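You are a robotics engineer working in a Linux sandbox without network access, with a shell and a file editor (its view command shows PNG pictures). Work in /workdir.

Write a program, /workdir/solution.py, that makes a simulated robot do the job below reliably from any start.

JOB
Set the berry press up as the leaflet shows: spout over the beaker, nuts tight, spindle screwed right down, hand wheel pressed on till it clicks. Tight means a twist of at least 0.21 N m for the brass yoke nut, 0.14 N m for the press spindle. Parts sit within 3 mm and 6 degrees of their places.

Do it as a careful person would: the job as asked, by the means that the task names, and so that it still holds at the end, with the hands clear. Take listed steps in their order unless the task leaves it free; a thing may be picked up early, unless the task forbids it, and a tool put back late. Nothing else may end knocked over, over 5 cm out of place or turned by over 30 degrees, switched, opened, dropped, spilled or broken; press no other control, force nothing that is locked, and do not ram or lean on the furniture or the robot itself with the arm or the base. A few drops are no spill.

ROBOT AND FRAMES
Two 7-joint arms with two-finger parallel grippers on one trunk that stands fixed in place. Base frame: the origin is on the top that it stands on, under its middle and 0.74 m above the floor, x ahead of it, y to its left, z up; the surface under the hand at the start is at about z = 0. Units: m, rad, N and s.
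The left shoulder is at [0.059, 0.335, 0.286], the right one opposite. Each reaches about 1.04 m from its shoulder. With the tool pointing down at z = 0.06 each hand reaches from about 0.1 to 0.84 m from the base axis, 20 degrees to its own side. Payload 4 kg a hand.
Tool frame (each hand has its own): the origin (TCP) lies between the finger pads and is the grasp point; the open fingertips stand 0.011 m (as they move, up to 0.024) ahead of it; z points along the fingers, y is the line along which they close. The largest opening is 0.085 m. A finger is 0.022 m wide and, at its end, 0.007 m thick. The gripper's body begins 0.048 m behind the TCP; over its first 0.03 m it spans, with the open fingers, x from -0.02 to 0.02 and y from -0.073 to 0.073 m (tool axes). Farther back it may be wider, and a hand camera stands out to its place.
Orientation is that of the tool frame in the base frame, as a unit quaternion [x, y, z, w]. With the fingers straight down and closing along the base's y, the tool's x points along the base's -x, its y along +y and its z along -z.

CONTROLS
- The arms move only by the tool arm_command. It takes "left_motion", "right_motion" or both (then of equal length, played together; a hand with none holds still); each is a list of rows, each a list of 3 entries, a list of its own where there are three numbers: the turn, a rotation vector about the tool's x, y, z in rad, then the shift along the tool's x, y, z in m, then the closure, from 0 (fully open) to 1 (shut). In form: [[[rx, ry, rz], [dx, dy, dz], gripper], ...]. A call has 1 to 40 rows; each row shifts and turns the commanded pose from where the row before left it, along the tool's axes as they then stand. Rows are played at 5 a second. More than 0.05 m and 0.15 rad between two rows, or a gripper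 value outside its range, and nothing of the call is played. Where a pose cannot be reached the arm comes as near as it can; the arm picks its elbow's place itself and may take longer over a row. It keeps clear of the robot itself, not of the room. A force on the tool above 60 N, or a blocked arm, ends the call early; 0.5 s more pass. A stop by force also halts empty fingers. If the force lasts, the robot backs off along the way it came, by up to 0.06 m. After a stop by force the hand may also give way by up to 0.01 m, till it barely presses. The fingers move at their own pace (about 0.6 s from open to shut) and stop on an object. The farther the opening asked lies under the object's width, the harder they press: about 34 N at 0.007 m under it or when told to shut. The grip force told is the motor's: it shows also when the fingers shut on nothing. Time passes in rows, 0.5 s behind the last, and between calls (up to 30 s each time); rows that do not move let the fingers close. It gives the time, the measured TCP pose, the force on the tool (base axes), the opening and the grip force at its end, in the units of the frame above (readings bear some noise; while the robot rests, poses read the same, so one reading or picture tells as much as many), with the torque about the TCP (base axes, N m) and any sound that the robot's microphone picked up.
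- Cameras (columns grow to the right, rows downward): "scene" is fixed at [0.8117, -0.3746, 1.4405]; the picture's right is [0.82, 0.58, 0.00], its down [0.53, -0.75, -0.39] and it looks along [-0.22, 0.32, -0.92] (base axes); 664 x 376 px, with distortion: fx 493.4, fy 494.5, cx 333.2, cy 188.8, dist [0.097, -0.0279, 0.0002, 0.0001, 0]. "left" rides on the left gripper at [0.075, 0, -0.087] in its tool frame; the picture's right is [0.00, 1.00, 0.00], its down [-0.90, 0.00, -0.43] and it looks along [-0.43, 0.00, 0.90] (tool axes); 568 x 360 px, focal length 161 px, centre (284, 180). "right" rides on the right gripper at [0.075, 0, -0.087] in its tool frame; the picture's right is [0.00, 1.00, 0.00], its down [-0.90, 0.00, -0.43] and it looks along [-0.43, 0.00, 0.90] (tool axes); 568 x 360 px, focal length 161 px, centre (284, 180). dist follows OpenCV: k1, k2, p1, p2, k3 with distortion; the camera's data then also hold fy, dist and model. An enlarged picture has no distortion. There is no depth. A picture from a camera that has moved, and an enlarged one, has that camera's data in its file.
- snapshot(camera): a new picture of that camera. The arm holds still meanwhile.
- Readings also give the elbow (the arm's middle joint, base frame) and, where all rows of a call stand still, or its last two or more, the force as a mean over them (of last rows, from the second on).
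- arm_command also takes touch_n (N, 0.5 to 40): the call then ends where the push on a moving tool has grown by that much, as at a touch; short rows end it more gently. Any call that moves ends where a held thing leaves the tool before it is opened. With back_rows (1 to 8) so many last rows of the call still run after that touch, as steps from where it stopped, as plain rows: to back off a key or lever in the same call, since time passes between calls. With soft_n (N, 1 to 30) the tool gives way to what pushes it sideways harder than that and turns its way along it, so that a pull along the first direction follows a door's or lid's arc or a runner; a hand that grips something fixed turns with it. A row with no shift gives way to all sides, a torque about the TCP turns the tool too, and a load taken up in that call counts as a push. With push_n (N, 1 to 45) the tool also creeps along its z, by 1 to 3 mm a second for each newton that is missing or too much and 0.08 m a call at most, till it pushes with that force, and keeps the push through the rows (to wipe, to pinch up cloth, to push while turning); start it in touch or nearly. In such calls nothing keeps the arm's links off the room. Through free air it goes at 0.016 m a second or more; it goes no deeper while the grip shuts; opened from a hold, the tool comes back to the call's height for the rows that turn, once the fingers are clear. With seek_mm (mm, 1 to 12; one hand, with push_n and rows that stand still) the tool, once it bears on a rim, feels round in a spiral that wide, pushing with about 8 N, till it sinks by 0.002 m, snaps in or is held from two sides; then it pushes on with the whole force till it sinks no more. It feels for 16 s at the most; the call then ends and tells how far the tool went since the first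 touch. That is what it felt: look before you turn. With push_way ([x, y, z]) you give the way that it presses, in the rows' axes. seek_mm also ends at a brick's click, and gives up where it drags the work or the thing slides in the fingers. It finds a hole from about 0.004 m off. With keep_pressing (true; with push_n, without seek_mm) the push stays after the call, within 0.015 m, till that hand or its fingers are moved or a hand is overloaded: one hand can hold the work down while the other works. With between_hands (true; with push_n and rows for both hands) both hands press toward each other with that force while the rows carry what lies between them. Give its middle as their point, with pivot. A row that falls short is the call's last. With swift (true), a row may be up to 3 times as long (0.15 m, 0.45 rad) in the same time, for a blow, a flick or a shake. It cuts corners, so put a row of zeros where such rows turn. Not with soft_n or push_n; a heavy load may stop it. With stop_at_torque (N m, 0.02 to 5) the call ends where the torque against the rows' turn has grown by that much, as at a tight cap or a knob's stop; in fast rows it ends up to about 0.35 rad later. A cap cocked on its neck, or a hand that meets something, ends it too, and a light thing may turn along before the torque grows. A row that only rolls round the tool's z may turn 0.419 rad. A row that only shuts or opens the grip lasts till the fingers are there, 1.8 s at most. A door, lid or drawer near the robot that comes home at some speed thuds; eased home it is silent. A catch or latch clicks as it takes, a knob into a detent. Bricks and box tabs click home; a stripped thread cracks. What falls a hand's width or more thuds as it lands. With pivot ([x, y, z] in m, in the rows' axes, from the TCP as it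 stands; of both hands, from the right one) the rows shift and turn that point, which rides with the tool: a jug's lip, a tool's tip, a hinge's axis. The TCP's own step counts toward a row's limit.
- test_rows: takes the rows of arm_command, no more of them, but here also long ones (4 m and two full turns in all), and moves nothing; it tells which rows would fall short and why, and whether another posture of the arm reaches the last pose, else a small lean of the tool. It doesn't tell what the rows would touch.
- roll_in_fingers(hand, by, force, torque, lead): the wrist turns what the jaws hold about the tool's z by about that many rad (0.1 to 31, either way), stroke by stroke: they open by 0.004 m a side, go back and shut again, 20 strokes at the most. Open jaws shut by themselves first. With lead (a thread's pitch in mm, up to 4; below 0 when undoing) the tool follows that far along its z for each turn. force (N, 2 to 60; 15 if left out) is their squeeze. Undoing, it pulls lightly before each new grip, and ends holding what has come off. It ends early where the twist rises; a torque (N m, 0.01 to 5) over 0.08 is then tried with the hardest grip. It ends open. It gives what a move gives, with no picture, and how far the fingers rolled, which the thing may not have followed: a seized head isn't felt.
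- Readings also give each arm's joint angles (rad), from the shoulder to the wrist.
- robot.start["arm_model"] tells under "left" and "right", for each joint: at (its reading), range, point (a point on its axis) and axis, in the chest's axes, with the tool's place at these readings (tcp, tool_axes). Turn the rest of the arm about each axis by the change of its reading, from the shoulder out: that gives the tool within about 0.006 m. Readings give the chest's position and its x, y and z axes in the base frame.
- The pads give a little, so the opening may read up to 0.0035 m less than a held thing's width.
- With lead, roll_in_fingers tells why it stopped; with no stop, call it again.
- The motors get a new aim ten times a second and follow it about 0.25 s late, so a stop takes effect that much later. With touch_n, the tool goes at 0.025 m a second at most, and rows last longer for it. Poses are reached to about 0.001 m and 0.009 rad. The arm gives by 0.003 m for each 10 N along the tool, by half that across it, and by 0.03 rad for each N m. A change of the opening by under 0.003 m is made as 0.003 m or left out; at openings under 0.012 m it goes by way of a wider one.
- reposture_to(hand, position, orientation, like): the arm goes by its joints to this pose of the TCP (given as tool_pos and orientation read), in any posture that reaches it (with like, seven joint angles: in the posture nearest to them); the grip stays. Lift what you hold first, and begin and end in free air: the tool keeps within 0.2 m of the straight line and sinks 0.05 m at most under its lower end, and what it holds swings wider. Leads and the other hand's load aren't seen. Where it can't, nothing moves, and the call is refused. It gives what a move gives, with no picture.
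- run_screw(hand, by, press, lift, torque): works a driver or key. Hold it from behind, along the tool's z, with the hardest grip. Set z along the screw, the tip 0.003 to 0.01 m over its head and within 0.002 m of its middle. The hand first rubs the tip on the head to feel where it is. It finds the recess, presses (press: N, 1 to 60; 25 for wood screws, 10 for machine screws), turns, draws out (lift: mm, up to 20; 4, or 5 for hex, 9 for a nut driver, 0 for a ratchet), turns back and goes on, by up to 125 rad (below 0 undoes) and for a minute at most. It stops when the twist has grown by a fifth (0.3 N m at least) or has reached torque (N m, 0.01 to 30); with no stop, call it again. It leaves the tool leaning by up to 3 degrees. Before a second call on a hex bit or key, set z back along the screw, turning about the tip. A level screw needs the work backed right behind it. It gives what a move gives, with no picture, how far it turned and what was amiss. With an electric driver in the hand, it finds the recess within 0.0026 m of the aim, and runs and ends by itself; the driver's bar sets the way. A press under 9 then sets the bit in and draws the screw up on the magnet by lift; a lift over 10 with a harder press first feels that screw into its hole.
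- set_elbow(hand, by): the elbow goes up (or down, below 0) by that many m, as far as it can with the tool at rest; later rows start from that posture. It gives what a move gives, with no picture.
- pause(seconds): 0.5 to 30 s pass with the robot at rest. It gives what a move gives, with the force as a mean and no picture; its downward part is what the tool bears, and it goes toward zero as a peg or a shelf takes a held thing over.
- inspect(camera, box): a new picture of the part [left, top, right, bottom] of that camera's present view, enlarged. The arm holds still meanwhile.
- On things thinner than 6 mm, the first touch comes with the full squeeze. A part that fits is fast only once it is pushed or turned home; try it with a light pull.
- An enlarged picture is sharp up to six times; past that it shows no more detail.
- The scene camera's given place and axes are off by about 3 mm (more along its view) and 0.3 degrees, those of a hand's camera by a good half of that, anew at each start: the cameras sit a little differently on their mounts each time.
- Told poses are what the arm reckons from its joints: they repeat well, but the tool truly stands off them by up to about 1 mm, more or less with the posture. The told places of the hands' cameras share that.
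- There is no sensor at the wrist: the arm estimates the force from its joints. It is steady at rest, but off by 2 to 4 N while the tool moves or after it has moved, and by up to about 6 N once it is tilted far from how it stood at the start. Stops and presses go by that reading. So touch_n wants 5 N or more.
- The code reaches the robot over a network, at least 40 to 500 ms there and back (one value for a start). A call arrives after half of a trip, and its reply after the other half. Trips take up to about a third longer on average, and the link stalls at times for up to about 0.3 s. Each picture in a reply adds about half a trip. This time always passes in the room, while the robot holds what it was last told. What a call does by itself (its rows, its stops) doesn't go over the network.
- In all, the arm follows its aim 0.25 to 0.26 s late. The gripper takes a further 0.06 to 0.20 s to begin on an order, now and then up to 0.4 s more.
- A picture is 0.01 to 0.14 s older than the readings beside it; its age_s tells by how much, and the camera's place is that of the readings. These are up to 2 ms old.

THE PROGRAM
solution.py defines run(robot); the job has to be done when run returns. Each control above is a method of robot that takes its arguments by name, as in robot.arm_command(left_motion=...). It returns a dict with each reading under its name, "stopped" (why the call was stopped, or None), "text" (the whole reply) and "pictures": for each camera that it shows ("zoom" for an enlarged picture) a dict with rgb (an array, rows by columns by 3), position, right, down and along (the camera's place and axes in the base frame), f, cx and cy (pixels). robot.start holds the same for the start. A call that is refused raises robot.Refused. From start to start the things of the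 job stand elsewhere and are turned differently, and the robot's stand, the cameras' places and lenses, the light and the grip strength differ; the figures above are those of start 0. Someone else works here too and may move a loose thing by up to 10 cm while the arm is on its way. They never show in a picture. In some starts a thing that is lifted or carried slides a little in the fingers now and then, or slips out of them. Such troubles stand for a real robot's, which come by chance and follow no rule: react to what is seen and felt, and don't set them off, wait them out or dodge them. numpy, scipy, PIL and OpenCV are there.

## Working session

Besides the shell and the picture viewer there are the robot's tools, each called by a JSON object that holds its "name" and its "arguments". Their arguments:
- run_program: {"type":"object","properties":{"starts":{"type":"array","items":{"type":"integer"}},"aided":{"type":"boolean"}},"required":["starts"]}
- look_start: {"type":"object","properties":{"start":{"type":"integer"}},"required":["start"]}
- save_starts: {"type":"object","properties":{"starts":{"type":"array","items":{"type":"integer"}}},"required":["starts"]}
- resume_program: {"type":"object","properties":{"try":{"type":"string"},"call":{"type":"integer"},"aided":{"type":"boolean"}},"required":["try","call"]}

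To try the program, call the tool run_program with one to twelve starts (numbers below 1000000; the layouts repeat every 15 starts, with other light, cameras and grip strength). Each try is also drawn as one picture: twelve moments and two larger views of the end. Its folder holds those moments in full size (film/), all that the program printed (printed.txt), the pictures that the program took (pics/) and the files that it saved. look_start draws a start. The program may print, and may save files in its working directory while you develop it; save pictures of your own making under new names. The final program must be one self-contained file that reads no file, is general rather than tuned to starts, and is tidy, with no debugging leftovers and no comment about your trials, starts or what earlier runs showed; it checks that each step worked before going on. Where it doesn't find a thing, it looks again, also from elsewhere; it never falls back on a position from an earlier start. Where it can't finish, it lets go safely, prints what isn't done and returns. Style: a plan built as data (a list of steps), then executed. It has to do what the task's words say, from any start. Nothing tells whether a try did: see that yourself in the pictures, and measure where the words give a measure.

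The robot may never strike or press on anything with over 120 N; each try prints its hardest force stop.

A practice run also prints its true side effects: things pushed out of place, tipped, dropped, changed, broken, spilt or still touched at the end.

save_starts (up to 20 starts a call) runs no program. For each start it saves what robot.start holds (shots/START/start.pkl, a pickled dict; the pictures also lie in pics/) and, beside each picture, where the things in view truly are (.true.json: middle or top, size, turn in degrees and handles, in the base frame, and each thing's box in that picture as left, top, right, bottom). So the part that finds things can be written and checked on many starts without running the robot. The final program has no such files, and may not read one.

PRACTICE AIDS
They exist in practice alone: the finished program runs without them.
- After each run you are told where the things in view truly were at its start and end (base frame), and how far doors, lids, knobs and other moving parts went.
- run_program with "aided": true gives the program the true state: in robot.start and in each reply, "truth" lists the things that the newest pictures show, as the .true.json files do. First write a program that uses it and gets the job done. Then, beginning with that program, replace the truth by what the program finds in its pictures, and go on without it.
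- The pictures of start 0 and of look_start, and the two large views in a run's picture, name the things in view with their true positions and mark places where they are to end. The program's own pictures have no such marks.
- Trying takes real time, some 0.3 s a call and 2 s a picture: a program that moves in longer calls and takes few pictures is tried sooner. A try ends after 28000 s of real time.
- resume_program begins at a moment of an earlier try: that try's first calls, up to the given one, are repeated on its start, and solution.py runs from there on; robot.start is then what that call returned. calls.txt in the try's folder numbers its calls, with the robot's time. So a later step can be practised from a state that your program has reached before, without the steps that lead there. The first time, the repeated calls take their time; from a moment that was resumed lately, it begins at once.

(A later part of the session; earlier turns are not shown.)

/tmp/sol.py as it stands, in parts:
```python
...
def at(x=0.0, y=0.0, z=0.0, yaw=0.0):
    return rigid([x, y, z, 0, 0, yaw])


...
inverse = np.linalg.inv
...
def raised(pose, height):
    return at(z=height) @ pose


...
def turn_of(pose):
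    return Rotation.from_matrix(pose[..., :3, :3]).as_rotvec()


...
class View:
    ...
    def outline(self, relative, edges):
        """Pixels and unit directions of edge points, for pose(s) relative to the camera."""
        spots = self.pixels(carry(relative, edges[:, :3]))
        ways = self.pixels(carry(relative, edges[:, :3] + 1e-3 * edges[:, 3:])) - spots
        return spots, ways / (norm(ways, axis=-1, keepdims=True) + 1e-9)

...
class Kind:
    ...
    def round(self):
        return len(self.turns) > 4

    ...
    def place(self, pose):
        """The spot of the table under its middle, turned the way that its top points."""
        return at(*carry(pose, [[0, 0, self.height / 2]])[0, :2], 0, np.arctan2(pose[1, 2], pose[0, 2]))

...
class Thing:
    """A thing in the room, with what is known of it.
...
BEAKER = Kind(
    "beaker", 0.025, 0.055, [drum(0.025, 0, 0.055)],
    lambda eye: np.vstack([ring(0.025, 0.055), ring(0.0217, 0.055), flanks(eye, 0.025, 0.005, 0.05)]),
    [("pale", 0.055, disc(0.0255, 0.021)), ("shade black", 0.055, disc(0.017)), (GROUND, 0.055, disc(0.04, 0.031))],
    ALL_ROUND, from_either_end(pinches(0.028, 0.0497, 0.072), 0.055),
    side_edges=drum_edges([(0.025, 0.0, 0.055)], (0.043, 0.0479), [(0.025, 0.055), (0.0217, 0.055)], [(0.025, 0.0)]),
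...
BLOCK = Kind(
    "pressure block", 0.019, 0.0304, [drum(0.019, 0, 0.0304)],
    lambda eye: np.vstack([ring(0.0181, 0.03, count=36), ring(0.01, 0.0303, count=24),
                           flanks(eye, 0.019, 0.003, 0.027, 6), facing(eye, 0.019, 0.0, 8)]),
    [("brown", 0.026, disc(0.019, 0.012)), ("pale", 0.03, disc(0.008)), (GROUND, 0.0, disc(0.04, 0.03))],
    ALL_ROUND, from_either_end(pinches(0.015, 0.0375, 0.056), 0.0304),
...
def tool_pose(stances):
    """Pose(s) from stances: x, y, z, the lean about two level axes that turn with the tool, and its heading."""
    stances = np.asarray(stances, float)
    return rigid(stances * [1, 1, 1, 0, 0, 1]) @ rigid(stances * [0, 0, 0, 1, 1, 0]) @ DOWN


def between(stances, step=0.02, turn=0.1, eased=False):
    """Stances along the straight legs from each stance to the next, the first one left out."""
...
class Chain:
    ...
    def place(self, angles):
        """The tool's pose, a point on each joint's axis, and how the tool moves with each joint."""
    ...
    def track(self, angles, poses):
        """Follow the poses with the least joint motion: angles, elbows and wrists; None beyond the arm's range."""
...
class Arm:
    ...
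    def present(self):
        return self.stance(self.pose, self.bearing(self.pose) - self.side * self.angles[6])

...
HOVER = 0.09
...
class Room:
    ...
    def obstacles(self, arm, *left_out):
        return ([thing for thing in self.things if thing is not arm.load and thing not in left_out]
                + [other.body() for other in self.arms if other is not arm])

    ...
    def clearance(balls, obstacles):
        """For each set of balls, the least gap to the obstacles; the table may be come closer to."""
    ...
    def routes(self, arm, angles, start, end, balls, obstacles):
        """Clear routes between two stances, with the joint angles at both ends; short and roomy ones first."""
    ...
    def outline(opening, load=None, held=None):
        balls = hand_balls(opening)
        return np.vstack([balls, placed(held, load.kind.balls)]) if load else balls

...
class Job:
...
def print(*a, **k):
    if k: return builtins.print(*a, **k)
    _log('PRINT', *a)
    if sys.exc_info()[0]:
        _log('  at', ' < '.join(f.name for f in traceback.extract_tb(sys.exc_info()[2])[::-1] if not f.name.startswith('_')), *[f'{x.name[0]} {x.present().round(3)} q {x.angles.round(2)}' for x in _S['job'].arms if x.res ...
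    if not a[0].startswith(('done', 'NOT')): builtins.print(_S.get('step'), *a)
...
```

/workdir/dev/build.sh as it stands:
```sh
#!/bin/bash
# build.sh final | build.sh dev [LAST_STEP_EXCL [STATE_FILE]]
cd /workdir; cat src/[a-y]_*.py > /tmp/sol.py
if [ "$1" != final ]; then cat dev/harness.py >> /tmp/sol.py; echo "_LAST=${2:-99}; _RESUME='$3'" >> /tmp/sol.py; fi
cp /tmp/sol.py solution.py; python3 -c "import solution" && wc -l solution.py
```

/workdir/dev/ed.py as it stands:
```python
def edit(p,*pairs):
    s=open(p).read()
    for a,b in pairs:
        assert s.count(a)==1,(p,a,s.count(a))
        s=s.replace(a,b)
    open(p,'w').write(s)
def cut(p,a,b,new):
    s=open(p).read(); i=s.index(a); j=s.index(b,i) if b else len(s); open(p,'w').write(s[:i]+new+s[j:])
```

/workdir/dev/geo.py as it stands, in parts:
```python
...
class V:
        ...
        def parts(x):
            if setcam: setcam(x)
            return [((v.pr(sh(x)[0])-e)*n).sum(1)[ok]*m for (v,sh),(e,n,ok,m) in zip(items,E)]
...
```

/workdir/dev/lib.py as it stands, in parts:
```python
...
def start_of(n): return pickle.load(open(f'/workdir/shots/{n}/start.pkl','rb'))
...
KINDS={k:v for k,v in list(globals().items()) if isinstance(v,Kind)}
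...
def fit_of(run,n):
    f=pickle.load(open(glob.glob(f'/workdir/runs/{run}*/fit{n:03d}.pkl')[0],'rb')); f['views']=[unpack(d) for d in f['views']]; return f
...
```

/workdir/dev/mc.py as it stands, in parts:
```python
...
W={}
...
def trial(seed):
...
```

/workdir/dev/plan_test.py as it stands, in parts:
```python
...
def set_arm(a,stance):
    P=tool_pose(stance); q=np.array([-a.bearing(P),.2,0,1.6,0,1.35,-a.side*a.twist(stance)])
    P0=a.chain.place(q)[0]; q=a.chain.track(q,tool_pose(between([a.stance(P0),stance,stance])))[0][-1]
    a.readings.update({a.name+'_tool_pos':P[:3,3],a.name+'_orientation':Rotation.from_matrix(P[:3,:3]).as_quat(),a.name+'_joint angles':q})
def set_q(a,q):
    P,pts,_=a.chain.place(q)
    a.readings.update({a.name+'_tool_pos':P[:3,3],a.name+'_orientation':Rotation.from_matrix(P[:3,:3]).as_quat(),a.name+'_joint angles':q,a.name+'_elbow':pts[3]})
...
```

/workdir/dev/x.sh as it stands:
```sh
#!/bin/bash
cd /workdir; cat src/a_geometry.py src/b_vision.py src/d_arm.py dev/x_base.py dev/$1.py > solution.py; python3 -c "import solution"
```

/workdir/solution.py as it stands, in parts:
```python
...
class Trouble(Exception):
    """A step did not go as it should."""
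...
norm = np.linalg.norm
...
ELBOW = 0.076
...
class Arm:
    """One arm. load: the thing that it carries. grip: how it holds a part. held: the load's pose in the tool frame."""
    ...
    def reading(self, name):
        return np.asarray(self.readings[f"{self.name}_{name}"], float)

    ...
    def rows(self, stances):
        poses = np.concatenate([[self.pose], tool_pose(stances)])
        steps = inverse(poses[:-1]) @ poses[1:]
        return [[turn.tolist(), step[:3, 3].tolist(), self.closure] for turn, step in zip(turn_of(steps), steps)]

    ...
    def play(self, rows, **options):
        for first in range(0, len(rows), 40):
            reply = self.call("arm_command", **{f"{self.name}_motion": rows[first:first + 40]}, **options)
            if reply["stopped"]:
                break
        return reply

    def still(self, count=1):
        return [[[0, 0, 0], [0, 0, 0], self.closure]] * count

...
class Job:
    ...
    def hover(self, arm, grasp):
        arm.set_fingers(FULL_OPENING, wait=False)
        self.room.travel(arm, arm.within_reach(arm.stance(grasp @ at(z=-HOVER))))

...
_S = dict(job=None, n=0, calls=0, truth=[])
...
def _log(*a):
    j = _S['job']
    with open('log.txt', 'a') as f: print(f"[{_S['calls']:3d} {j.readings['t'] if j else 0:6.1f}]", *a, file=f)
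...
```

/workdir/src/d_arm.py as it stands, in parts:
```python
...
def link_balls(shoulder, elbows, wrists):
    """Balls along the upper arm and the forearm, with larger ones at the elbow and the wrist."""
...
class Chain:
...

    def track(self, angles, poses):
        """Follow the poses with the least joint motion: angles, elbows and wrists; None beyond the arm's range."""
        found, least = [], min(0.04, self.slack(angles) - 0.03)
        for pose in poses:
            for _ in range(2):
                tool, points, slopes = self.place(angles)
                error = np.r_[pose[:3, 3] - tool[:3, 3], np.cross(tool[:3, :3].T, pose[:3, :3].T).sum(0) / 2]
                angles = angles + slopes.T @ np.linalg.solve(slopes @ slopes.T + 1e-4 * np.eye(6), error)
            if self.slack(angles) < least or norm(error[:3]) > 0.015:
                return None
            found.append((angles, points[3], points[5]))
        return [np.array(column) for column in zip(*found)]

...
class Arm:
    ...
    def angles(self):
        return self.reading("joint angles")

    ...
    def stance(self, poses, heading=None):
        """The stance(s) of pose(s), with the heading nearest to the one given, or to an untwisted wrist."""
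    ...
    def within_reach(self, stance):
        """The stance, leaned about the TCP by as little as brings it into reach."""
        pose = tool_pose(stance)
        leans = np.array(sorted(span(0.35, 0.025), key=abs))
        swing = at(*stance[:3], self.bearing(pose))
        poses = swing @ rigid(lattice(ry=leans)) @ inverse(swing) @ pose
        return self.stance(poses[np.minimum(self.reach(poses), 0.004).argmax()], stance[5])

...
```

```bash
cd /workdir; sed -n 1,4p runs/046_start53/calls.txt | cut -c1-300; sed -n 146,153p runs/046_start53/calls.txt | cut -c1-300; sed -n 66,80p runs/046_start53/log.txt | cut -c1-260; echo; sed -n 136,148p runs/046_start52/log.txt | cut -c1-260; grep -h "survey.*wall" runs/046_start5[23]/log.txt | cut -c1-100; cat dev/mc.py
```

```text
1 4.8 s test_rows
2 11.3 s arm_command
3 14.4 s reposture_to
4 14.6 s test_rows
146 302.1 s arm_command
147 302.3 s snapshot
148 304.4 s reposture_to
149 304.6 s test_rows
150 309.3 s arm_command
151 312.8 s reposture_to
152 312.9 s test_rows
153 315.9 s arm_command
[131  271.9]   fit21 locate pressure block s=0.81 moved [-0.3 -0.6 -0.4] 0.0deg err [-1.  -0.2  0.6] tilt 180.0/180
[133  274.3]   fit22 locate pressure block s=0.84 moved [-0.1 -0.  -0.2] 0.0deg err [-1.1 -0.2  0.3] tilt 180.0/180
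[139  286.0]   held 0.0381 F [-1.1 -0.4 -0.8]
[142  292.1]   fit23 load pressure block ok=False 0.35 open 0.0381 off [-0.  0.  0.] [0. 0. 0.] err [ 1.6 -0.1 -0.4] tilt 89.6/89
[144  295.1]   said arm_command r stopped in row 11 (right hand): TOUCH F [0.5, -2.7, 0.4] z 0.0287
[144  298.2]   sank hit=True z 0.0194
[144  298.2]   let go at z 0.0194 F [ 0.5 -2.7  0.4]
[147  302.1] MOVED pressure block [([0.495, 0.154, 0.019], 90)]
[148  304.4]   tuck right [ 0.2618 -0.0869  0.5628] -> [ 0.3261 -0.1429  0.5529] off 0.02 tool 2.8 in 2.3s
[150  304.4]   said arm_command r the right upper arm leant on something, up to 67 N | hardest press of base, trunk or arm so far: 64 N | stops so far: 1 | stopped in row 17 (right hand): the arm was blocked (upper arm on something outside) F [0.0, -0.1, -1.2]
[150  309.3] PRINT   the right arm met something on its way: stopped in row 17 (right hand): the arm was blocked (upper arm on something outside); the commanded pose is now the measured one
[150  309.3]   at follow < travel < retire < rest < carry_out r [ 0.414 -0.136  0.338 -0.016 -0.366  0.385] q [ 1.94 -0.18  1.22  1.88  0.35  1.   -0.46]
[151  309.3]   said reposture_to r the right upper arm leant on something, up to 7 N | hardest press of base, trunk or arm so far: 64 N | stops so far: 1 F [0.2, -0.4, -0.2] z 0.3383
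[151  312.8]   tuck right [ 0.0939 -0.3901  0.7011] -> [ 0.0582 -0.3459  0.7059] off 0.05 tool 0.2 in 3.5s
[187  353.5]   fit24 follow_frame press frame s=0.65 moved [-0.1  0.   0. ] 0.1deg err [ 0.2  0.7 -0.3] yaw 0.8 tilt 0.0/0

[250  504.3]   fit51 locate beaker s=0.92 moved [ 0.2 -0.4  0.2] 0.0deg err [ 0.3  0.2 -1. ] tilt 0.0/0
[254  514.1]   held 0.0499 F [ 0.1 -3.  -2.8]
[257  518.4]   fit52 load beaker ok=True 0.84 open 0.0499 off [-0.2  0.1 -0.3] [ 0.1 -0.  -0.2] err [ 0.3 -0.1 -0.4] tilt 89.6/90
[259  521.5]   said arm_command r stopped in row 11 (right hand): TOUCH F [-0.3, 1.6, 2.0] z 0.0302
[259  524.8]   sank hit=True z 0.0240
[259  524.8]   let go at z 0.0240 F [-0.3  1.6  2. ]
[262  530.6]   tuck right [ 0.3071 -0.616   0.4711] -> [ 0.3489 -0.546   0.5029] off 0.03 tool 6.3 in 1.8s
[272  550.1]   fit53 locate beaker s=0.65 moved [ 4.3 -0.8 -0.1] 165.0deg err [ 0.3 -1.8 -0.1] tilt 90.0/90
[272  550.1] take beaker left cost 1.03 grasp [ 0.2964 -0.0967  0.0328 -0.3007 -0.8842 -1.4435] goal [ 0.4618 -0.33    0.0515  0.      0.6632 -3.1416]
[274  550.1]   said arm_command l the left upper arm leant on something, up to 42 N | hardest press of base, trunk or arm so far: 40 N | stops so far: 1 | stopped in row 20 (left hand): the arm was blocked (upper arm on something outside) F [0.6, 0.3, -0.7] z 
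[274  585.8] PRINT   the left arm met something on its way: stopped in row 20 (left hand): the arm was blocked (upper arm on something outside); the commanded pose is now the measured one
[274  585.8]   at follow < travel < hover < take < carry_out l [ 0.384  0.013  0.125 -0.243 -0.736 -1.249] q [-0.11  0.65 -0.56  2.2  -1.33  0.41  2.2 ]
[275  588.5]   tuck left [0.3111 0.364  0.622 ] -> [0.277  0.262  0.6399] off 0.02 tool 6.3 in 2.7s
[ 32   53.5] survey 3 wall [0.5349 0.4328] -0.0
[ 83  151.5] survey 8 wall [0.535  0.4308] 0.3
[159  303.5] survey 22 wall [0.535  0.4308] 0.3
[235  458.5] survey 42 wall [0.5349 0.4328] -0.0
[314  658.4] survey 56 wall [0.5349 0.4328] -0.0
[345  728.6] survey 59 wall [0.5349 0.4328] -0.0
[385  800.7] survey 63 wall [0.5349 0.4328] -0.0
[421  872.3] survey 66 wall [0.535  0.4308] 0.3
[ 31   49.4] survey 3 wall [ 0.4582 -0.443 ] 179.1
[119  228.6] survey 13 wall [ 0.4579 -0.445 ] 179.4
[187  353.5] survey 26 wall [ 0.4581 -0.443 ] 179.4
[314  632.5] survey 53 wall [ 0.4579 -0.445 ] 179.4
[450  901.3] survey 87 wall [ 0.4587 -0.439 ] 179.1
[538 1068.9] survey 111 wall [ 0.4582 -0.443 ] 179.1
# mc.py SEED.. : the whole plan on mock arms, with perfect sight, displaced parts and a noisy wall; reports troubles and least true gaps
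exec(open('/workdir/dev/plan_test.py').read())
import traceback
W={}
def note(a,P,t):
    TT=W['fix']; g=[W['j'].room.clearance(placed(P,hand_balls(a.opening)),TT).min(),W['j'].room.clearance(link_balls(a.shoulder,*t[1:]),TT).min()]
    if min(g)<.012: W['out'].append(f"near{W['step']}:{g[0]:.3f}/{g[1]:.3f}@{sys._getframe(2).f_code.co_name}")
def fol(a,stances,*_,short=.005,**k):
    P=tool_pose(between([a.present(),*stances])); t=a.chain.track(a.angles,P)
    if t is None: raise Trouble(f'the {a.name} arm fell short {a.angles.round(2)} {a.present().round(2)} {stances[-1].round(2)}')
    set_q(a,t[0][-1]); note(a,P,t)
    if a.load: a.load.pose=a.pose@a.held
def fingers(a,o,wait=True):
    a.closure=1-o/FULL_OPENING; a.readings[a.name+'_opening']=a.grip.width if (o==0 and a.grip) else o
def sink(a,d,*_,**k): a.glide(raised(a.pose,.008-d)); return True
def roll(a,turn):
    P=np.array([a.pose@at(yaw=t) for t in np.linspace(0,turn,16)]); t=a.chain.track(a.angles,P)
    if t is None: raise Trouble(f'roll limit {a.name} {a.angles} {a.present()}')
    set_q(a,t[0][-1]); note(a,P,t)
def call(a,c,**k):
    if c=='roll_in_fingers':
        roll(a,k['by']); W['k']=W.get('k',0)+1; return {'stopped':'torque' if W['k']%2==0 else None,'fingers rolled':30}
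    return W['start']
Arm.follow=fol; Arm.set_fingers=fingers; Arm.sink=sink; Arm.call=call; Arm.look=lambda a,*_:None; Arm.bear_down=lambda a,*_,**k:{'text':'snap'}
locate=lambda *a:None; measure_load=lambda *a:True; fit_standing=fit_seated=fit_fallen=lambda v,t,*a,**k:(t.pose,1.)
Survey=lambda v:None; Job.find_parts=lambda s,v:None
def displace(j,t,rng,far):
    for _ in range(200):
        d=rng.uniform(-far,far,2)
        if norm(d)>far: continue
        c=t.pose[:3,3]; P=at(*d)@at(*c,rng.uniform(-.5,.5) if far<.11 else rng.uniform(-3.1,3.1))@at(*-c)@t.pose
        if t.kind is SPINDLE: P=resting((at(*carry(P,[[0,0,.048]])[0,:2],0,np.arctan2(P[1,2],P[0,2])))[None],t.beneath)[0]
        if far>.11 and t.kind.side_edges and os.environ.get('TOP'): P=at(*P[:2,3],0,rng.uniform(-3.14,3.14))@t.kind.toppled
        b=placed(P,t.kind.balls); others=[o for o in j.room.things if o is not t and not(t.kind is FRAME and o.fitted)]
        if min((o.distance(b[:,:3])-b[:,3]).min() for o in others)>.004 and norm(j.free_ground[:,:2]-P[:2,3],axis=1).min()<.1 and P[0,3]<.93: 
            S=P@inverse(t.pose)
            for o in ([o for o in j.parts.values() if o.fitted] if t.kind is FRAME else [t]): o.pose=S@o.pose
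            return
def trial(seed):
    rng=np.random.default_rng(seed); n=seed%15; t0=time.time(); W.update(rng=rng,out=[],step='s',start=start_of(n))
    T=truth_of(n); L=tpose(T,'leaflet'); wy=round(yaw_of(L)/(np.pi/4))*np.pi/4
    wall=at(yaw=wy)@at(y={0:.445,4:.445,2:.80,1:.60,3:.60}[abs(round(wy/np.pi*4))]); W['fix']=[Thing(LEAFLET,L),Thing(WALL,wall)]
    class R: start=W['start']; Refused=KeyError
    j=W['j']=Job(R); j.leaflet.pose=L; j.wall.pose=wall@at(y=-rng.uniform(0,.028),yaw=rng.uniform(-.015,.015))
    fr=tpose(T,'frame'); j.room.things=j.fixtures+[Thing(UNSEEN_FRAME,fr)]
    g=grid(np.arange(0.2, 0.8, 0.03), span(0.54, 0.03), [0]); d=carry(inverse(wall),g)[:,1]; j.free_ground=g[(d<-.08)&(d>-.7)]
    global print
    _p=print
    def print(*a):
        W['out'].append(f"{W['step']}:{a[0].strip()}<"+'<'.join(f.name for f in traceback.extract_tb(sys.exc_info()[2])[::-1][1:4]))
    try:
        for a in j.arms: j.room.choose_rest(a,fr)
        j.rest(); j.survey([])
        for k,K in PARTS.items():
            P=tpose(T,NAMES.get(k,k))
            if K is SPINDLE:
                t=T['spindle']; P=at(*t['centre'],np.radians(t['yaw']+90))@pitched(np.radians(min(t['tilt'],180-t['tilt'])))@at(z=-.048)@at(yaw=np.pi)
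            j.parts[k].pose=P
        j.parts['frame'].fitted=True; j.room.things=j.fixtures+list(j.parts.values())
        for i,st in enumerate(PLAN):
            W['step']=i
            if isinstance(st,Put):
                r=rng.uniform(); t=j.parts[st.part]
                if os.environ.get('TOP') and t.kind.side_edges and r>.6: r=.35
                if r<.4: displace(j,t,rng,.1 if r<.3 else .3)
                if r>.97: j.free_hands(); displace(j,j.parts['frame'],rng,.1)
                if r<.06: j.free_hands(); j.search_table(t)
            if os.environ.get('TOP'):
                if not isinstance(st,Put): continue
                t=j.parts[st.part]
                if lean_of(t.pose)>1 and t.kind is not SPINDLE:
                    W['out'].append(f'[{i} top {t.kind.place(t.pose)[:2,3].round(2)} {np.degrees(yaw_of(t.kind.place(t.pose))):.0f}]')
                    try: carry_out(st,j)
                    except Trouble: W['out'].append(f'{i}GAVEUP'); j.free_hands()
                t.pose,t.fitted=st.seat(j),True
                continue
            carry_out(st,j)
        j.free_hands()
    except Trouble as e: print('FAILED '+str(e))
    print=_p; out=[]
    for o in W['out']:
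        if o not in out: out.append(o)
    print(seed,n,f'{time.time()-t0:.0f}s',*out,flush=True)
if sys.argv[0].endswith('mc.py'):
    if os.environ.get('TOP'): ATTEMPTS=2
    for s in map(int,sys.argv[1:]): trial(s)
```

```bash
cd /workdir; grep -l "leant on" runs/*/log.txt | tr '\n' ' '; echo; grep -h "leant on" runs/0[34]*/log.txt | cut -c1-150 | head -30; cat dev/plan_test.py | head -40; grep -c . runs/03[6-9]*/log.txt | wc -l
```

```text
runs/023_start50/log.txt runs/025_start58/log.txt runs/025_start63/log.txt runs/028_start73/log.txt runs/029_start73/log.txt runs/041_start50/log.txt runs/046_start52/log.txt runs/046_start53/log.txt 
[164  305.9]   said arm_command l the left upper arm leant on something, up to 152 N | hardest press of base, trunk or arm so far: 130 N | stops so fa
[166  311.0]   said arm_command l the left upper arm leant on something, up to 41 N | hardest press of base, trunk or arm so far: 130 N | stops so far
[274  550.1]   said arm_command l the left upper arm leant on something, up to 42 N | hardest press of base, trunk or arm so far: 40 N | stops so far:
[150  304.4]   said arm_command r the right upper arm leant on something, up to 67 N | hardest press of base, trunk or arm so far: 64 N | stops so far
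[151  309.3]   said reposture_to r the right upper arm leant on something, up to 7 N | hardest press of base, trunk or arm so far: 64 N | stops so far
exec(open('/workdir/dev/lib.py').read())
import time
NAMES={'first nut':'nut','second nut':'nut2'}
def set_arm(a,stance):
    P=tool_pose(stance); q=np.array([-a.bearing(P),.2,0,1.6,0,1.35,-a.side*a.twist(stance)])
    P0=a.chain.place(q)[0]; q=a.chain.track(q,tool_pose(between([a.stance(P0),stance,stance])))[0][-1]
    a.readings.update({a.name+'_tool_pos':P[:3,3],a.name+'_orientation':Rotation.from_matrix(P[:3,:3]).as_quat(),a.name+'_joint angles':q})
def set_q(a,q):
    P,pts,_=a.chain.place(q)
    a.readings.update({a.name+'_tool_pos':P[:3,3],a.name+'_orientation':Rotation.from_matrix(P[:3,:3]).as_quat(),a.name+'_joint angles':q,a.name+'_elbow':pts[3]})
def _follow(a,stances,*_,**k):
    t=a.chain.track(a.angles,tool_pose(between([a.present(),*stances])));  set_q(a,t[0][-1]); LOG.append(('move',a.name,abs(t[1][:,1]).max()))
def _rep(a,q):
    if norm(q-a.angles)<.05: return
    P=a.pose; e=a.chain.place(a.angles)[1][3]; dev=max(norm(a.chain.place(a.angles+s*(q-a.angles))[0][:3,3]-P[:3,3]) for s in (.25,.5,.75)); set_q(a,q); LOG.append(('tuck',a.name,e,a.reading('elbow'),round(dev*1000,1)))
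LOG=[]; Arm.follow=_follow; Arm.reposture=_rep; Arm.can_follow=lambda a,s:True
def mock(n,rng=None):
    class R: start=start_of(n); Refused=KeyError
    j=Job(R); T=truth_of(n%15); L=tpose(T,'leaflet')
    wy=round(yaw_of(L)/(np.pi/4))*np.pi/4; wall=at(yaw=wy)@at(y={0:.428,4:.428,2:.783,1:.584}[abs(round(wy/np.pi*4))])
    j.leaflet.pose,j.wall.pose=L,wall; j.room.things=list(j.fixtures)
    fr=tpose(T,'frame'); j.room.things=j.fixtures+[Thing(UNSEEN_FRAME,fr)]
    for a in j.arms: j.room.choose_rest(a,fr)
    j.rest()
    for a in j.arms:
        for x,y in SURVEY_SPOTS:
            spot=np.array([x,a.side*y,0.]); st=j.room.viewpoints(a,spot,.42)
            if st and min(t.distance(spot) for t in j.fixtures)>.03:
                try: j.room.travel(a,st[0][1])
                except NoRoute: print(n,'no view',a.name,x,y)
        j.rest(a)
    j.room.things=list(j.fixtures)
    for k,K in PARTS.items():
        P=tpose(T,NAMES.get(k,k))
        if K is SPINDLE:
            t=T['spindle']; P=at(*t['centre'],np.radians(t['yaw']+90))@pitched(np.radians(min(t['tilt'],180-t['tilt'])))@at(z=-.048)@at(yaw=np.pi)
        j.parts[k]=Thing(K,P)
    j.room.things+=list(j.parts.values())
    g=grid(np.arange(0.2, 0.8, 0.03), span(0.54, 0.03), [0]); d=carry(inverse(wall),g)[:,1]; j.free_ground=g[(d<-.08)&(d>-.7)]
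    return j
26
```

```bash
cd /workdir; cat > /tmp/r53.py <<'E'
exec(open('/workdir/dev/plan_test.py').read())
from scipy.optimize import least_squares
def load(run,step,n):
    st=pickle.load(open(f'runs/{run}/state{step}.pkl','rb'))
    class R: start=dict(start_of(n%15),**st['start']); Refused=KeyError
    j=Job(R); j.fixtures=[Thing(KINDS[k],p) for k,p in st['fixtures']]; j.leaflet,j.wall=j.fixtures[1:]
    for k,v in st['parts'].items(): j.parts[k].pose,j.parts[k].fitted,j.parts[k].examined=v
    j.room.things=j.fixtures+list(j.parts.values()); j.free_ground=st['ground']
    for a,v in zip(j.arms,st['arms']): a.lens,a.rest,a.closure=v; set_arm(a,a.rest)
    return j
def ik(a,P,elbow,q0):
    def r(q):
        T,pts,_=a.chain.place(q); return np.r_[T[:3,3]-P[:3,3],.3*turn_of(inverse(P)@T),.5*(pts[3]-elbow)]
    return least_squares(r,q0).x
if __name__=='__main__':
    j=load('046_start53',0,53); a=j.arms[1]
    f=fit_of('046_start53',23); P=f['views'][0].tool; P=raised(P,0.0287-P[2,3])@at(z=-.05)
    j.parts['block'].pose=raised(f['pose'],.019-f['pose'][2,3])
    for q0 in ([-.9,1.,0,1.2,0,1,0],[-1.2,1,1,1.2,-1,1,0],[-1.2,1,1,1.2,1,1,0],[-1.2,1,1,1.2,-1,1,-2],[-1.2,1,1,1.2,1,1,2]):
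        q=ik(a,P,np.array([0.3261,-0.1429,0.5529]),np.array(q0)); print(q, a.chain.place(q)[1][3])
    q=ik(a,P,np.array([0.3261,-0.1429,0.5529]),np.array([-.9,1.,0,1.2,0,1,0])); set_q(a,q); a.readings['right_opening']=.049; a.closure=1-.049/.085
    print(a.present(),a.rest)
    balls=j.room.outline(.049); ob=j.room.obstacles(a)
    for route,q0,q1 in itertools.islice(j.room.routes(a,a.angles,a.present(),a.rest,balls,ob),2):
        print(np.array(route),q0,q1)
        path=between([a.present(),*route],.045,.14); t=a.chain.track(q0,tool_pose(path))
        for s,q,e in zip(path,t[0],t[1]): print(s.round(2),q.round(2),e.round(3))
E
python3 /tmp/r53.py
```

```text
[ 0.6318  0.8916 -0.3118  2.2036 -0.2354 -0.876   0.3154] [ 0.3267 -0.1419  0.5519]
[ 0.6318  0.8916 -0.3141  2.2026 -3.3799  0.8754  3.4594] [ 0.3267 -0.1418  0.5518]
[ 0.6318  0.8916 -0.3118  2.2036 -0.2354 -0.876   0.3154] [ 0.3267 -0.1419  0.5519]
[ 0.669   0.8813  2.7782  4.0794 -0.3378  0.8878 -2.7737] [ 0.3269 -0.1416  0.552 ]
[ 0.669   0.8813  2.7782  4.0794 -0.3378  0.8878  3.5095] [ 0.3269 -0.1416  0.552 ]
[ 0.4542  0.1031  0.0597  0.0034 -0.9126  0.7848] [ 0.3877 -0.3012  0.38    0.      0.      0.0873]
[[ 0.4542  0.1031  0.28    0.0034 -0.9126  0.7848]
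 [ 0.3877 -0.3012  0.38    0.      0.      0.0873]] [ 0.6318  0.8916 -0.3118  2.2036 -0.2354 -0.876   0.3154] [ 2.188  -0.0219  2.1371  1.6147  0.0186  1.5151  0.0354]
[ 0.45  0.1   0.1   0.   -0.91  0.78] [ 0.63  0.76 -0.32  2.21 -0.28 -0.76  0.33] [ 0.297 -0.165  0.592]
[ 0.45  0.1   0.15  0.   -0.91  0.78] [ 0.63  0.63 -0.32  2.2  -0.33 -0.62  0.36] [ 0.263 -0.191  0.628]
[ 0.45  0.1   0.19  0.   -0.91  0.78] [ 0.64  0.51 -0.3   2.17 -0.39 -0.47  0.4 ] [ 0.225 -0.216  0.656]
[ 0.45  0.1   0.24  0.   -0.91  0.78] [ 0.67  0.39 -0.24  2.12 -0.47 -0.31  0.46] [ 0.187 -0.239  0.677]
[ 0.45  0.1   0.28  0.   -0.91  0.78] [ 0.79  0.29 -0.09  2.07 -0.6  -0.15  0.56] [ 0.149 -0.256  0.691]
[ 0.45  0.07  0.29  0.   -0.84  0.73] [ 1.28  0.21  0.51  2.08 -0.76  0.05  0.65] [ 0.107 -0.262  0.699]
[ 0.44  0.04  0.3   0.   -0.76  0.67] [ 1.73  0.22  1.09  2.07 -0.67  0.25  0.53] [ 0.048 -0.244  0.698]
[ 0.44  0.    0.31  0.   -0.68  0.61] [ 1.97  0.21  1.39  2.04 -0.47  0.4   0.33] [ 0.03  -0.239  0.696]
[ 0.43 -0.03  0.31  0.   -0.61  0.55] [ 2.13  0.19  1.61  2.01 -0.35  0.55  0.22] [ 0.022 -0.249  0.697]
[ 0.43 -0.07  0.32  0.   -0.53  0.49] [ 2.25  0.18  1.8   1.97 -0.28  0.69  0.16] [ 0.016 -0.257  0.698]
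[ 0.42 -0.1   0.33  0.   -0.46  0.44] [ 2.31  0.19  1.93  1.93 -0.25  0.83  0.15] [ 0.011 -0.257  0.698]
[ 0.42 -0.13  0.34  0.   -0.38  0.38] [ 2.31  0.19  2.01  1.88 -0.24  0.97  0.15] [ 0.011 -0.255  0.697]
[ 0.41 -0.17  0.35  0.   -0.3   0.32] [ 2.28  0.18  2.06  1.84 -0.21  1.09  0.15] [ 0.017 -0.257  0.699]
[ 0.4  -0.2   0.36  0.   -0.23  0.26] [ 2.24  0.15  2.08  1.79 -0.16  1.2   0.13] [ 0.027 -0.265  0.701]
[ 0.4  -0.23  0.36  0.   -0.15  0.2 ] [ 2.2   0.11  2.09  1.73 -0.11  1.31  0.11] [ 0.041 -0.278  0.703]
[ 0.39 -0.27  0.37  0.   -0.08  0.15] [ 2.16  0.05  2.09  1.68 -0.05  1.41  0.07] [ 0.057 -0.298  0.706]
[ 0.39 -0.3   0.38  0.    0.    0.09] [ 2.14 -0.02  2.09  1.62  0.02  1.52  0.03] [ 0.074 -0.323  0.707]
[[ 0.4542  0.1031  0.28    0.0034 -0.9126  0.7848]
 [ 0.3877 -0.3012  0.38   -0.     -0.      0.0873]
 [ 0.3877 -0.3012  0.38    0.      0.      0.0873]] [ 0.6318  0.8916 -0.3118  2.2036 -0.2354 -0.876   0.3154] [ 2.188  -0.0219  2.1371  1.6147  0.0186  1.5151  0.0354]
[ 0.45  0.1   0.1   0.   -0.91  0.78] [ 0.63  0.76 -0.32  2.21 -0.28 -0.76  0.33] [ 0.297 -0.165  0.592]
[ 0.45  0.1   0.15  0.   -0.91  0.78] [ 0.63  0.63 -0.32  2.2  -0.33 -0.62  0.36] [ 0.263 -0.191  0.628]
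[ 0.45  0.1   0.19  0.   -0.91  0.78] [ 0.64  0.51 -0.3   2.17 -0.39 -0.47  0.4 ] [ 0.225 -0.216  0.656]
[ 0.45  0.1   0.24  0.   -0.91  0.78] [ 0.67  0.39 -0.24  2.12 -0.47 -0.31  0.46] [ 0.187 -0.239  0.677]
[ 0.45  0.1   0.28  0.   -0.91  0.78] [ 0.79  0.29 -0.09  2.07 -0.6  -0.15  0.56] [ 0.149 -0.256  0.691]
[ 0.45  0.07  0.29  0.   -0.84  0.73] [ 1.28  0.21  0.51  2.08 -0.76  0.05  0.65] [ 0.107 -0.262  0.699]
[ 0.44  0.04  0.3   0.   -0.76  0.67] [ 1.73  0.22  1.09  2.07 -0.67  0.25  0.53] [ 0.048 -0.244  0.698]
[ 0.44  0.    0.31  0.   -0.68  0.61] [ 1.97  0.21  1.39  2.04 -0.47  0.4   0.33] [ 0.03  -0.239  0.696]
[ 0.43 -0.03  0.31  0.   -0.61  0.55] [ 2.13  0.19  1.61  2.01 -0.35  0.55  0.22] [ 0.022 -0.249  0.697]
[ 0.43 -0.07  0.32  0.   -0.53  0.49] [ 2.25  0.18  1.8   1.97 -0.28  0.69  0.16] [ 0.016 -0.257  0.698]
[ 0.42 -0.1   0.33  0.   -0.46  0.44] [ 2.31  0.19  1.93  1.93 -0.25  0.83  0.15] [ 0.011 -0.257  0.698]
[ 0.42 -0.13  0.34  0.   -0.38  0.38] [ 2.31  0.19  2.01  1.88 -0.24  0.97  0.15] [ 0.011 -0.255  0.697]
[ 0.41 -0.17  0.35  0.   -0.3   0.32] [ 2.28  0.18  2.06  1.84 -0.21  1.09  0.15] [ 0.017 -0.257  0.699]
[ 0.4  -0.2   0.36  0.   -0.23  0.26] [ 2.24  0.15  2.08  1.79 -0.16  1.2   0.13] [ 0.027 -0.265  0.701]
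[ 0.4  -0.23  0.36  0.   -0.15  0.2 ] [ 2.2   0.11  2.09  1.73 -0.11  1.31  0.11] [ 0.041 -0.278  0.703]
[ 0.39 -0.27  0.37  0.   -0.08  0.15] [ 2.16  0.05  2.09  1.68 -0.05  1.41  0.07] [ 0.057 -0.298  0.706]
[ 0.39 -0.3   0.38  0.    0.    0.09] [ 2.14 -0.02  2.09  1.62  0.02  1.52  0.03] [ 0.074 -0.323  0.707]
[ 0.39 -0.3   0.38  0.    0.    0.09] [ 2.14 -0.02  2.09  1.62  0.02  1.52  0.03] [ 0.075 -0.325  0.707]
```

```bash
cd /workdir; cat > /tmp/r53b.py <<'E'
exec(open('/tmp/r53.py').read().split("if __name__")[0])
j=load('046_start53',0,53); a=j.arms[1]
q0=np.array([ 0.6318,0.8916,-0.3118,2.2036,-0.2354,-0.876,0.3154]); set_q(a,q0)
route=np.array([[ 0.4542,0.1031,0.28,0.0034,-0.9126,0.7848],[ 0.3877,-0.3012,0.38,0,0,0.0873]])
path=between([a.present(),*route],.0225,.07)[:24]
print(path[-1])
for lam in (1e-4,1e-3,3e-3,1e-2,3e-2):
  for wr in (1,.3):
    q=q0.copy(); sv=[]
    for P in tool_pose(path):
        for _ in range(3):
            T,pts,J=a.chain.place(q); e=np.r_[P[:3,3]-T[:3,3],wr*np.cross(T[:3,:3].T,P[:3,:3].T).sum(0)/2]; sv.append(np.linalg.svd(J)[1][-1]); J=J*np.r_[1,1,1,wr,wr,wr][:,None]
            q=q+J.T@np.linalg.solve(J@J.T+lam*np.eye(6),e)
    print(lam,wr,q.round(2),pts[3].round(3),round(min(sv),3))
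E
python3 /tmp/r53b.py
cat > dev/mc_sv.py <<'E'
exec(open('/workdir/dev/mc.py').read().split("if sys.argv[0]")[0])
_note=note
def note(a,P,t):
    sv=np.array([np.linalg.svd(a.chain.place(q)[2])[1][-1] for q in t[0]]); k=sv.argmin(); q=t[0]
    sh=abs(np.diff(q[:,[0,2,4]],axis=0)).max() if len(q)>1 else 0
    if q[:,5].min()<.35 or sh>.2: W['out'].append(f"\n   {W['step']}:sv{sv[k]:.3f} q6min {q[:,5].min():.2f} step {sh:.2f} q{q[k].round(1)}@{sys._getframe(2).f_code.co_name}")
for s in map(int,sys.argv[1:]): trial(s)
E
(python3 dev/mc_sv.py 0 1 2 3 4 5 6 7 > /tmp/a.txt 2>&1 &  python3 dev/mc_sv.py 8 9 10 11 12 13 14 > /tmp/b.txt 2>&1; wait); cat /tmp/a.txt /tmp/b.txt | cut -c1-130 | head -90
```

```text
[ 0.4154 -0.1327  0.3383  0.0014 -0.3802  0.3779]
0.0001 1 [ 2.33  0.18  2.02  1.88 -0.22  0.96  0.13] [ 0.016 -0.262  0.699] 0.033
0.0001 0.3 [ 2.35  0.17  2.03  1.88 -0.2   0.96  0.12] [ 0.017 -0.266  0.7  ] 0.033
0.001 1 [ 2.37  0.16  2.04  1.88 -0.19  0.96  0.11] [ 0.018 -0.268  0.7  ] 0.033
0.001 0.3 [ 2.39  0.15  2.06  1.88 -0.18  0.95  0.09] [ 0.019 -0.272  0.701] 0.002
0.003 1 [ 2.4   0.15  2.06  1.88 -0.17  0.95  0.09] [ 0.02  -0.273  0.701] 0.017
0.003 0.3 [ 1.69 -0.11  1.05  1.88  0.22  0.95 -0.34] [ 0.073 -0.368  0.705] 0.033
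0.01 1 [ 1.82 -0.13  1.15  1.88  0.27  0.96 -0.38] [ 0.081 -0.375  0.704] 0.036
0.01 0.3 [ 1.1  -0.05  0.52  1.87  0.12  0.94 -0.25] [ 0.058 -0.349  0.706] 0.033
0.03 1 [ 1.42 -0.07  0.82  1.88  0.16  0.94 -0.28] [ 0.064 -0.355  0.706] 0.038
0.03 0.3 [ 0.69 -0.04  0.14  1.87  0.09  0.92 -0.22] [ 0.052 -0.343  0.706] 0.035
0 0 23s 
   0:sv0.030 q6min 0.89 step 0.24 q[ 1.8  0.1  1.7  1.7 -0.1  1.5  0.2]@travel 
   5:sv0.162 q6min 0.26 step 0.02 q[ 1.4  0.6  0.1  2.3 -0.1  0.3  0.5]@glide 
   5:sv0.162 q6min 0.33 step 0.02 q[ 1.4  0.5  0.1  2.3 -0.1  0.3  0.5]@withdraw 
   10:sv0.145 q6min 0.29 step 0.03 q[ 0.8  0.5  0.   2.3 -0.3  0.3  1.1]@glide 
   10:sv0.144 q6min 0.26 step 0.00 q[ 0.8  0.6  0.   2.3 -0.3  0.3  1.1]@glide 
   10:sv0.145 q6min 0.32 step 0.03 q[ 0.8  0.5  0.   2.3 -0.3  0.3  1.1]@withdraw
1 1 13s 
   1:sv0.154 q6min 0.27 step 0.02 q[ 1.1  0.5  0.1  2.4 -0.2  0.3  1.7]@glide 
   1:sv0.154 q6min 0.34 step 0.02 q[ 1.1  0.5  0.1  2.3 -0.1  0.3  1.7]@withdraw
2 2 8s
3 3 24s 
   1:sv0.134 q6min 0.25 step 0.02 q[ 0.4  1.1  0.2  1.  -0.2  0.3 -0. ]@travel 
   1:sv0.107 q6min 0.27 step 0.01 q[ 0.4  1.2  0.3  0.8 -0.2  0.3 -0. ]@withdraw 
   1:sv0.099 q6min -0.31 step 0.03 q[ 0.4  1.2  0.3  0.7 -0.2  0.5 -0.1]@travel 
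   1:sv0.162 q6min -0.52 step 0.01 q[ 0.1  0.7  0.   2.  -0.1 -0.4  0. ]@glide 
   1:sv0.188 q6min -0.54 step 0.00 q[ 0.1  0.8  0.   2.1 -0.1 -0.5  0. ]@glide 
   1:sv0.173 q6min -0.54 step 0.00 q[ 0.1  0.7  0.   2.2 -0.1 -0.5  0. ]@withdraw 
   1:sv0.090 q6min -0.45 step 0.07 q[ 0.2  0.3  0.3  2.2 -0.2  0.1  0.1]@travel 
   10:sv0.084 q6min 0.19 step 0.10 q[ 0.1  0.4 -0.5  2.3 -0.8  0.2  1.7]@travel 
   10:sv0.083 q6min -0.06 step 0.05 q[ 0.1  0.6 -0.6  2.3 -0.9  0.1  1.9]@withdraw 
   10:sv0.091 q6min -0.20 step 0.02 q[ 0.1  0.8 -0.8  2.3 -0.9 -0.1  1.9]@glide 
   10:sv0.072 q6min -0.12 step 0.10 q[ 0.2  0.6 -0.6  2.2 -1.   0.1  1.9]@withdraw
4 4 36s 
   10:sv0.071 q6min -0.01 step 0.05 q[ 0.9  0.2 -0.1  2.3 -0.1  0.2  0.2]@travel 
   10:sv0.150 q6min -0.12 step 0.03 q[ 0.8  0.6 -0.4  2.2 -0.  -0.   0.5]@withdraw 
   10:sv0.180 q6min -0.17 step 0.02 q[ 0.9  0.7 -0.3  2.1 -0.  -0.1  0.5]@glide 
   10:sv0.151 q6min -0.12 step 0.01 q[ 0.9  0.5 -0.4  2.1 -0.1  0.1  0.4]@withdraw 
   10:sv0.144 q6min 0.16 step 0.09 q[ 1.1  0.5 -0.2  2.  -0.1  0.2  0.3]@travel
5 5 37s
6 6 19s 
   1:sv0.176 q6min 0.28 step 0.00 q[ 0.7  0.5 -0.   2.3  0.   0.3  0.7]@glide 
   1:sv0.178 q6min 0.35 step 0.00 q[ 0.7  0.4 -0.   2.3  0.   0.4  0.7]@withdraw
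7 7 9s
8 8 8s 
   4:sv0.139 q6min 0.33 step 0.03 q[ 1.2  0.5 -0.1  2.4  0.3  0.3  0.1]@glide
9 9 31s 
   10:sv0.065 q6min -0.12 step 0.13 q[ 1.2  0.7  0.2  1.8  1.   0.  -1.3]@travel 
   10:sv0.072 q6min -0.14 step 0.01 q[ 1.2  0.8  0.4  1.8  1.  -0.1 -1.3]@withdraw 
   10:sv0.075 q6min -0.14 step 0.01 q[ 1.2  1.   0.4  1.6  1.  -0.1 -1.3]@glide 
   10:sv0.059 q6min -0.08 step 0.11 q[ 1.   0.9  0.1  1.6  1.1  0.1 -1.3]@withdraw 
   10:sv0.099 q6min 0.34 step 0.07 q[ 0.8  0.8 -0.2  1.6  1.   0.3 -1.1]@travel
10 10 28s 
   1:sv0.090 q6min 0.30 step 0.08 q[ 1.   0.5 -0.3  2.4  0.6  0.3 -0.1]@glide
11 11 36s 
   10:sv0.063 q6min -0.37 step 0.11 q[ 0.8  0.2  0.3  2.3 -0.2  0.2  0.1]@travel 
   10:sv0.165 q6min -0.41 step 0.01 q[ 0.5  0.6 -0.2  2.2 -0.1 -0.4  0.2]@withdraw 
   10:sv0.186 q6min -0.43 step 0.01 q[ 0.6  0.8 -0.2  2.1 -0.1 -0.4  0.2]@glide 
   10:sv0.151 q6min -0.38 step 0.01 q[ 0.6  0.6 -0.2  2.  -0.1 -0.2  0.2]@withdraw 
   10:sv0.126 q6min -0.10 step 0.14 q[ 0.9  0.5  0.2  2.  -0.3  0.1  0.1]@travel
12 12 7s 
   4:sv0.123 q6min 0.28 step 0.05 q[-0.   0.5  0.2  2.4 -0.4  0.3  0.5]@glide 
   5:sv0.156 q6min 0.25 step 0.02 q[ 0.3  0.6  0.1  2.3 -0.2  0.3  1.7]@glide 
   5:sv0.156 q6min 0.32 step 0.02 q[ 0.3  0.5  0.1  2.3 -0.2  0.3  1.7]@withdraw
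13 13 39s
14 14 40s 
   1:sv0.143 q6min 0.35 step 0.00 q[ 1.1  1.1  0.4  1.1 -0.1  0.3 -0.4]@glide 
   1:sv0.148 q6min 0.33 step 0.02 q[ 1.2  1.1  0.4  1.2 -0.1  0.3 -0.4]@withdraw
```

```bash
cd /workdir; cat > /tmp/e.py <<'E'
exec(open('dev/ed.py').read())
edit('src/d_arm.py',
('def track(self, angles, poses):','def track(self, angles, poses, damping=1e-4):'),
('slopes @ slopes.T + 1e-4 * np.eye(6)','slopes @ slopes.T + damping * np.eye(6)'))
E
python3 /tmp/e.py; cat > /tmp/r52.py <<'E'
exec(open('/tmp/r53.py').read().split("if __name__")[0])
def show(j,a,goal,opening):
    balls=j.room.outline(opening); ob=j.room.obstacles(a)
    for route,q0,q1 in itertools.islice(j.room.routes(a,a.angles,a.present(),goal,balls,ob),1):
        print(np.array(route).round(2),q0.round(2),q1.round(2))
        path=between([a.present(),*route],.015,.12)
        for lam in (1e-4,1e-3,3e-3,6e-3,1e-2,2e-2,4e-2):
            t=a.chain.track(q0,tool_pose(path),lam)
            print(lam, t and (t[0][-1].round(2), abs(t[1][:,1]).max().round(3), j.room.clearance(link_balls(a.shoulder,*t[1:]),ob).min().round(3), min(np.linalg.svd(a.chain.place(q)[2])[1][-1] for q in t[0]).round(3)))
j=load('046_start53',0,53); a=j.arms[1]
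set_q(a,np.array([ 0.6318,0.8916,-0.3118,2.2036,-0.2354,-0.876,0.3154])); a.readings['right_opening']=.049
j.parts['block'].pose=at(.495,.154)@BLOCK.toppled
show(j,a,a.rest,.049)
j=load('046_start52',2,52); a=j.arms[0]; print(a.angles.round(2))
j.parts['beaker'].pose=at(.294,-.119)@BEAKER.toppled
goal=a.within_reach(a.stance(tool_pose(np.array([ 0.2964,-0.0967,0.0328,-0.3007,-0.8842,-1.4435]))@at(z=-HOVER))); print(goal)
show(j,a,goal,.085)
E
python3 /tmp/r52.py
```

```text
[[ 0.45  0.1   0.28  0.   -0.91  0.78]
 [ 0.39 -0.3   0.38  0.    0.    0.09]] [ 0.63  0.89 -0.31  2.2  -0.24 -0.88  0.32] [ 2.19 -0.02  2.14  1.61  0.02  1.52  0.04]
0.0001 (array([ 2.19, -0.02,  2.14,  1.61,  0.02,  1.52,  0.04]), np.float64(0.324), np.float64(0.037), np.float64(0.036))
0.001 (array([ 2.23, -0.02,  2.18,  1.61,  0.02,  1.52,  0.04]), np.float64(0.323), np.float64(0.038), np.float64(0.031))
0.003 (array([ 2.24, -0.02,  2.19,  1.61,  0.02,  1.51,  0.04]), np.float64(0.322), np.float64(0.039), np.float64(0.011))
0.006 None
0.01 None
0.02 None
0.04 None
[ 0.08  0.04 -0.    1.59 -0.    1.52  0.  ]
[ 0.3108 -0.0258  0.0863 -0.3007 -0.8842 -1.4435]
[[ 0.55  0.1   0.22 -0.15 -0.44 -0.77]
 [ 0.31 -0.03  0.09 -0.3  -0.88 -1.44]] [ 0.97  0.02  0.92  1.61 -0.02  1.52  0.04] [ 0.43  0.78  0.1   2.29 -1.67  0.99  2.71]
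0.0001 (array([ 0.43,  0.78,  0.1 ,  2.29, -1.67,  0.99,  2.71]), np.float64(0.32), np.float64(0.037), np.float64(0.126))
0.001 (array([ 0.43,  0.78,  0.1 ,  2.29, -1.67,  1.  ,  2.71]), np.float64(0.32), np.float64(0.037), np.float64(0.126))
0.003 (array([ 0.43,  0.78,  0.1 ,  2.29, -1.67,  1.  ,  2.71]), np.float64(0.32), np.float64(0.037), np.float64(0.126))
0.006 (array([ 0.43,  0.78,  0.1 ,  2.29, -1.67,  1.  ,  2.71]), np.float64(0.32), np.float64(0.037), np.float64(0.126))
0.01 (array([ 0.43,  0.78,  0.11,  2.29, -1.67,  1.  ,  2.71]), np.float64(0.321), np.float64(0.036), np.float64(0.126))
0.02 (array([ 0.43,  0.78,  0.11,  2.28, -1.66,  1.  ,  2.7 ]), np.float64(0.321), np.float64(0.036), np.float64(0.126))
0.04 None
```

```bash
cd /workdir; cat > dev/x_elbow.py <<'E'


# ---- practice only: how far the elbow ends from where it was foreseen
_follow0 = Arm.follow
def _follow2(s, stances, step=.04, *a, **k):
    q0, s0 = s.angles, s.present()
    t = s.chain.track(q0, tool_pose(between([s0, *stances], .015, .12)))
    try: _follow0(s, stances, step, *a, **k)
    finally:
        if step >= .03:
            with open('elbow.pkl', 'ab') as f: pickle.dump(dict(arm=s.name, q0=q0, s0=s0, stances=np.array(stances), step=step, q1=s.angles, s1=s.present(), chain=(s.chain.zero, s.chain.points, s.chain.axes, s.chain.tool), calls=_S['calls']), f)
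            off = t and norm(t[1][-1] - s.chain.place(s.angles)[1][3])
            if not t or off > .015: _log('  ELBOW', s.name, off and round(off, 3), q0.round(2), t and t[0][-1].round(2), s.angles.round(2))
Arm.follow = _follow2
E
dev/build.sh dev 99 /workdir/runs/046_start52/state2.pkl; cat dev/x_elbow.py >> solution.py; cat >> solution.py <<'E'
def carry_out(step, job):
    f = pickle.load(open('/workdir/runs/046_start52/fit053.pkl', 'rb'))
    job.parts['beaker'].pose = f['pose']; a = job.arms[0]; job.arms[1].closure = a.closure = 0.
    _log('q', a.angles, job.arms[1].angles, a.present())
    def fol(s, stances, step=.04, **k):
        _log('route', np.array(stances), s.angles)
        path = between([s.present(), *stances], step, .14, eased=True); q0 = s.angles
        t = s.chain.track(q0, tool_pose(path))
        for i in range(0, len(path), 3):
            s.play(s.rows(path[i:i+3]) + s.still()); k = min(i + 2, len(path) - 1)
            _log(k, s.angles.round(2), s.reading('elbow'), t[0][k].round(2), t[1][k].round(3))
            if s.reading('elbow')[1] > .352: break
    Arm.follow = fol
    job.hover(a, tool_pose(np.array([0.2964,-0.0967,0.0328,-0.3007,-0.8842,-1.4435])))
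    raise Trouble('end')
Job.free_hands = lambda s: None
E
python3 -c "import solution"; sed -n 271,274p runs/046_start52/calls.txt
```

```text
2356 solution.py
271 546.4 s test_rows
272 550.1 s arm_command
273 580.3 s test_rows
274 585.8 s arm_command
```

{"name": "resume_program", "arguments": {"try": "046_start52", "call": 272, "aided": true}}

```text
start 52: the program ran to its end; ended at 563 s after 10 calls; force stops 0; side effects: none; picture: runs/047_start52/film.png
truly, at the start (base frame, m): berry press frame middle [0.515, -0.11, 0.116], turned 95.0 degrees; juice beaker middle [0.287, -0.109, 0.028], turned 149.0 degrees; juice pan middle [0.137, -0.042, 0.016], turned 166.0 degrees; currant basket middle [0.477, 0.099, 0.038], turned 46.0 degrees; press plate middle [0.75, -0.201, 0.014], turned -157.0 degrees; pressure block middle [0.82, -0.098, 0.015], turned -67.0 degrees; press yoke middle [0.308, 0.152, 0.011], turned 0.0 degrees; brass yoke nut middle [0.362, 0.097, 0.009], turned -81.0 degrees; brass yoke nut middle [0.255, 0.018, 0.009], turned 165.0 degrees; press spindle middle [0.725, 0.06, 0.017], turned 169.0 degrees; black hand wheel middle [0.909, 0.059, 0.014], turned 93.0 degrees; press leaflet middle [0.543, 0.3, 0.133], turned 3.0 degrees; spindle holder middle [0.707, 0.026, 0.02], turned 15.0 degrees
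truly, at the end (base frame, m): berry press frame middle [0.515, -0.11, 0.116], turned 95.0 degrees; juice beaker middle [0.294, -0.119, 0.025], turned 180.0 degrees; juice pan middle [0.137, -0.042, 0.016], turned 166.0 degrees; currant basket middle [0.477, 0.099, 0.038], turned 46.0 degrees; press plate middle [0.75, -0.201, 0.014], turned -157.0 degrees; pressure block middle [0.743, -0.082, 0.015], turned -76.0 degrees; press yoke middle [0.308, 0.152, 0.011], turned 0.0 degrees; brass yoke nut middle [0.362, 0.097, 0.009], turned -81.0 degrees; brass yoke nut middle [0.259, 0.031, 0.009], turned -135.0 degrees; press spindle middle [0.725, 0.06, 0.017], turned 169.0 degrees; black hand wheel middle [0.909, 0.059, 0.014], turned 93.0 degrees; press leaflet middle [0.543, 0.3, 0.133], turned 3.0 degrees; spindle holder middle [0.707, 0.026, 0.02], turned 15.0 degrees
None stopped: end
```

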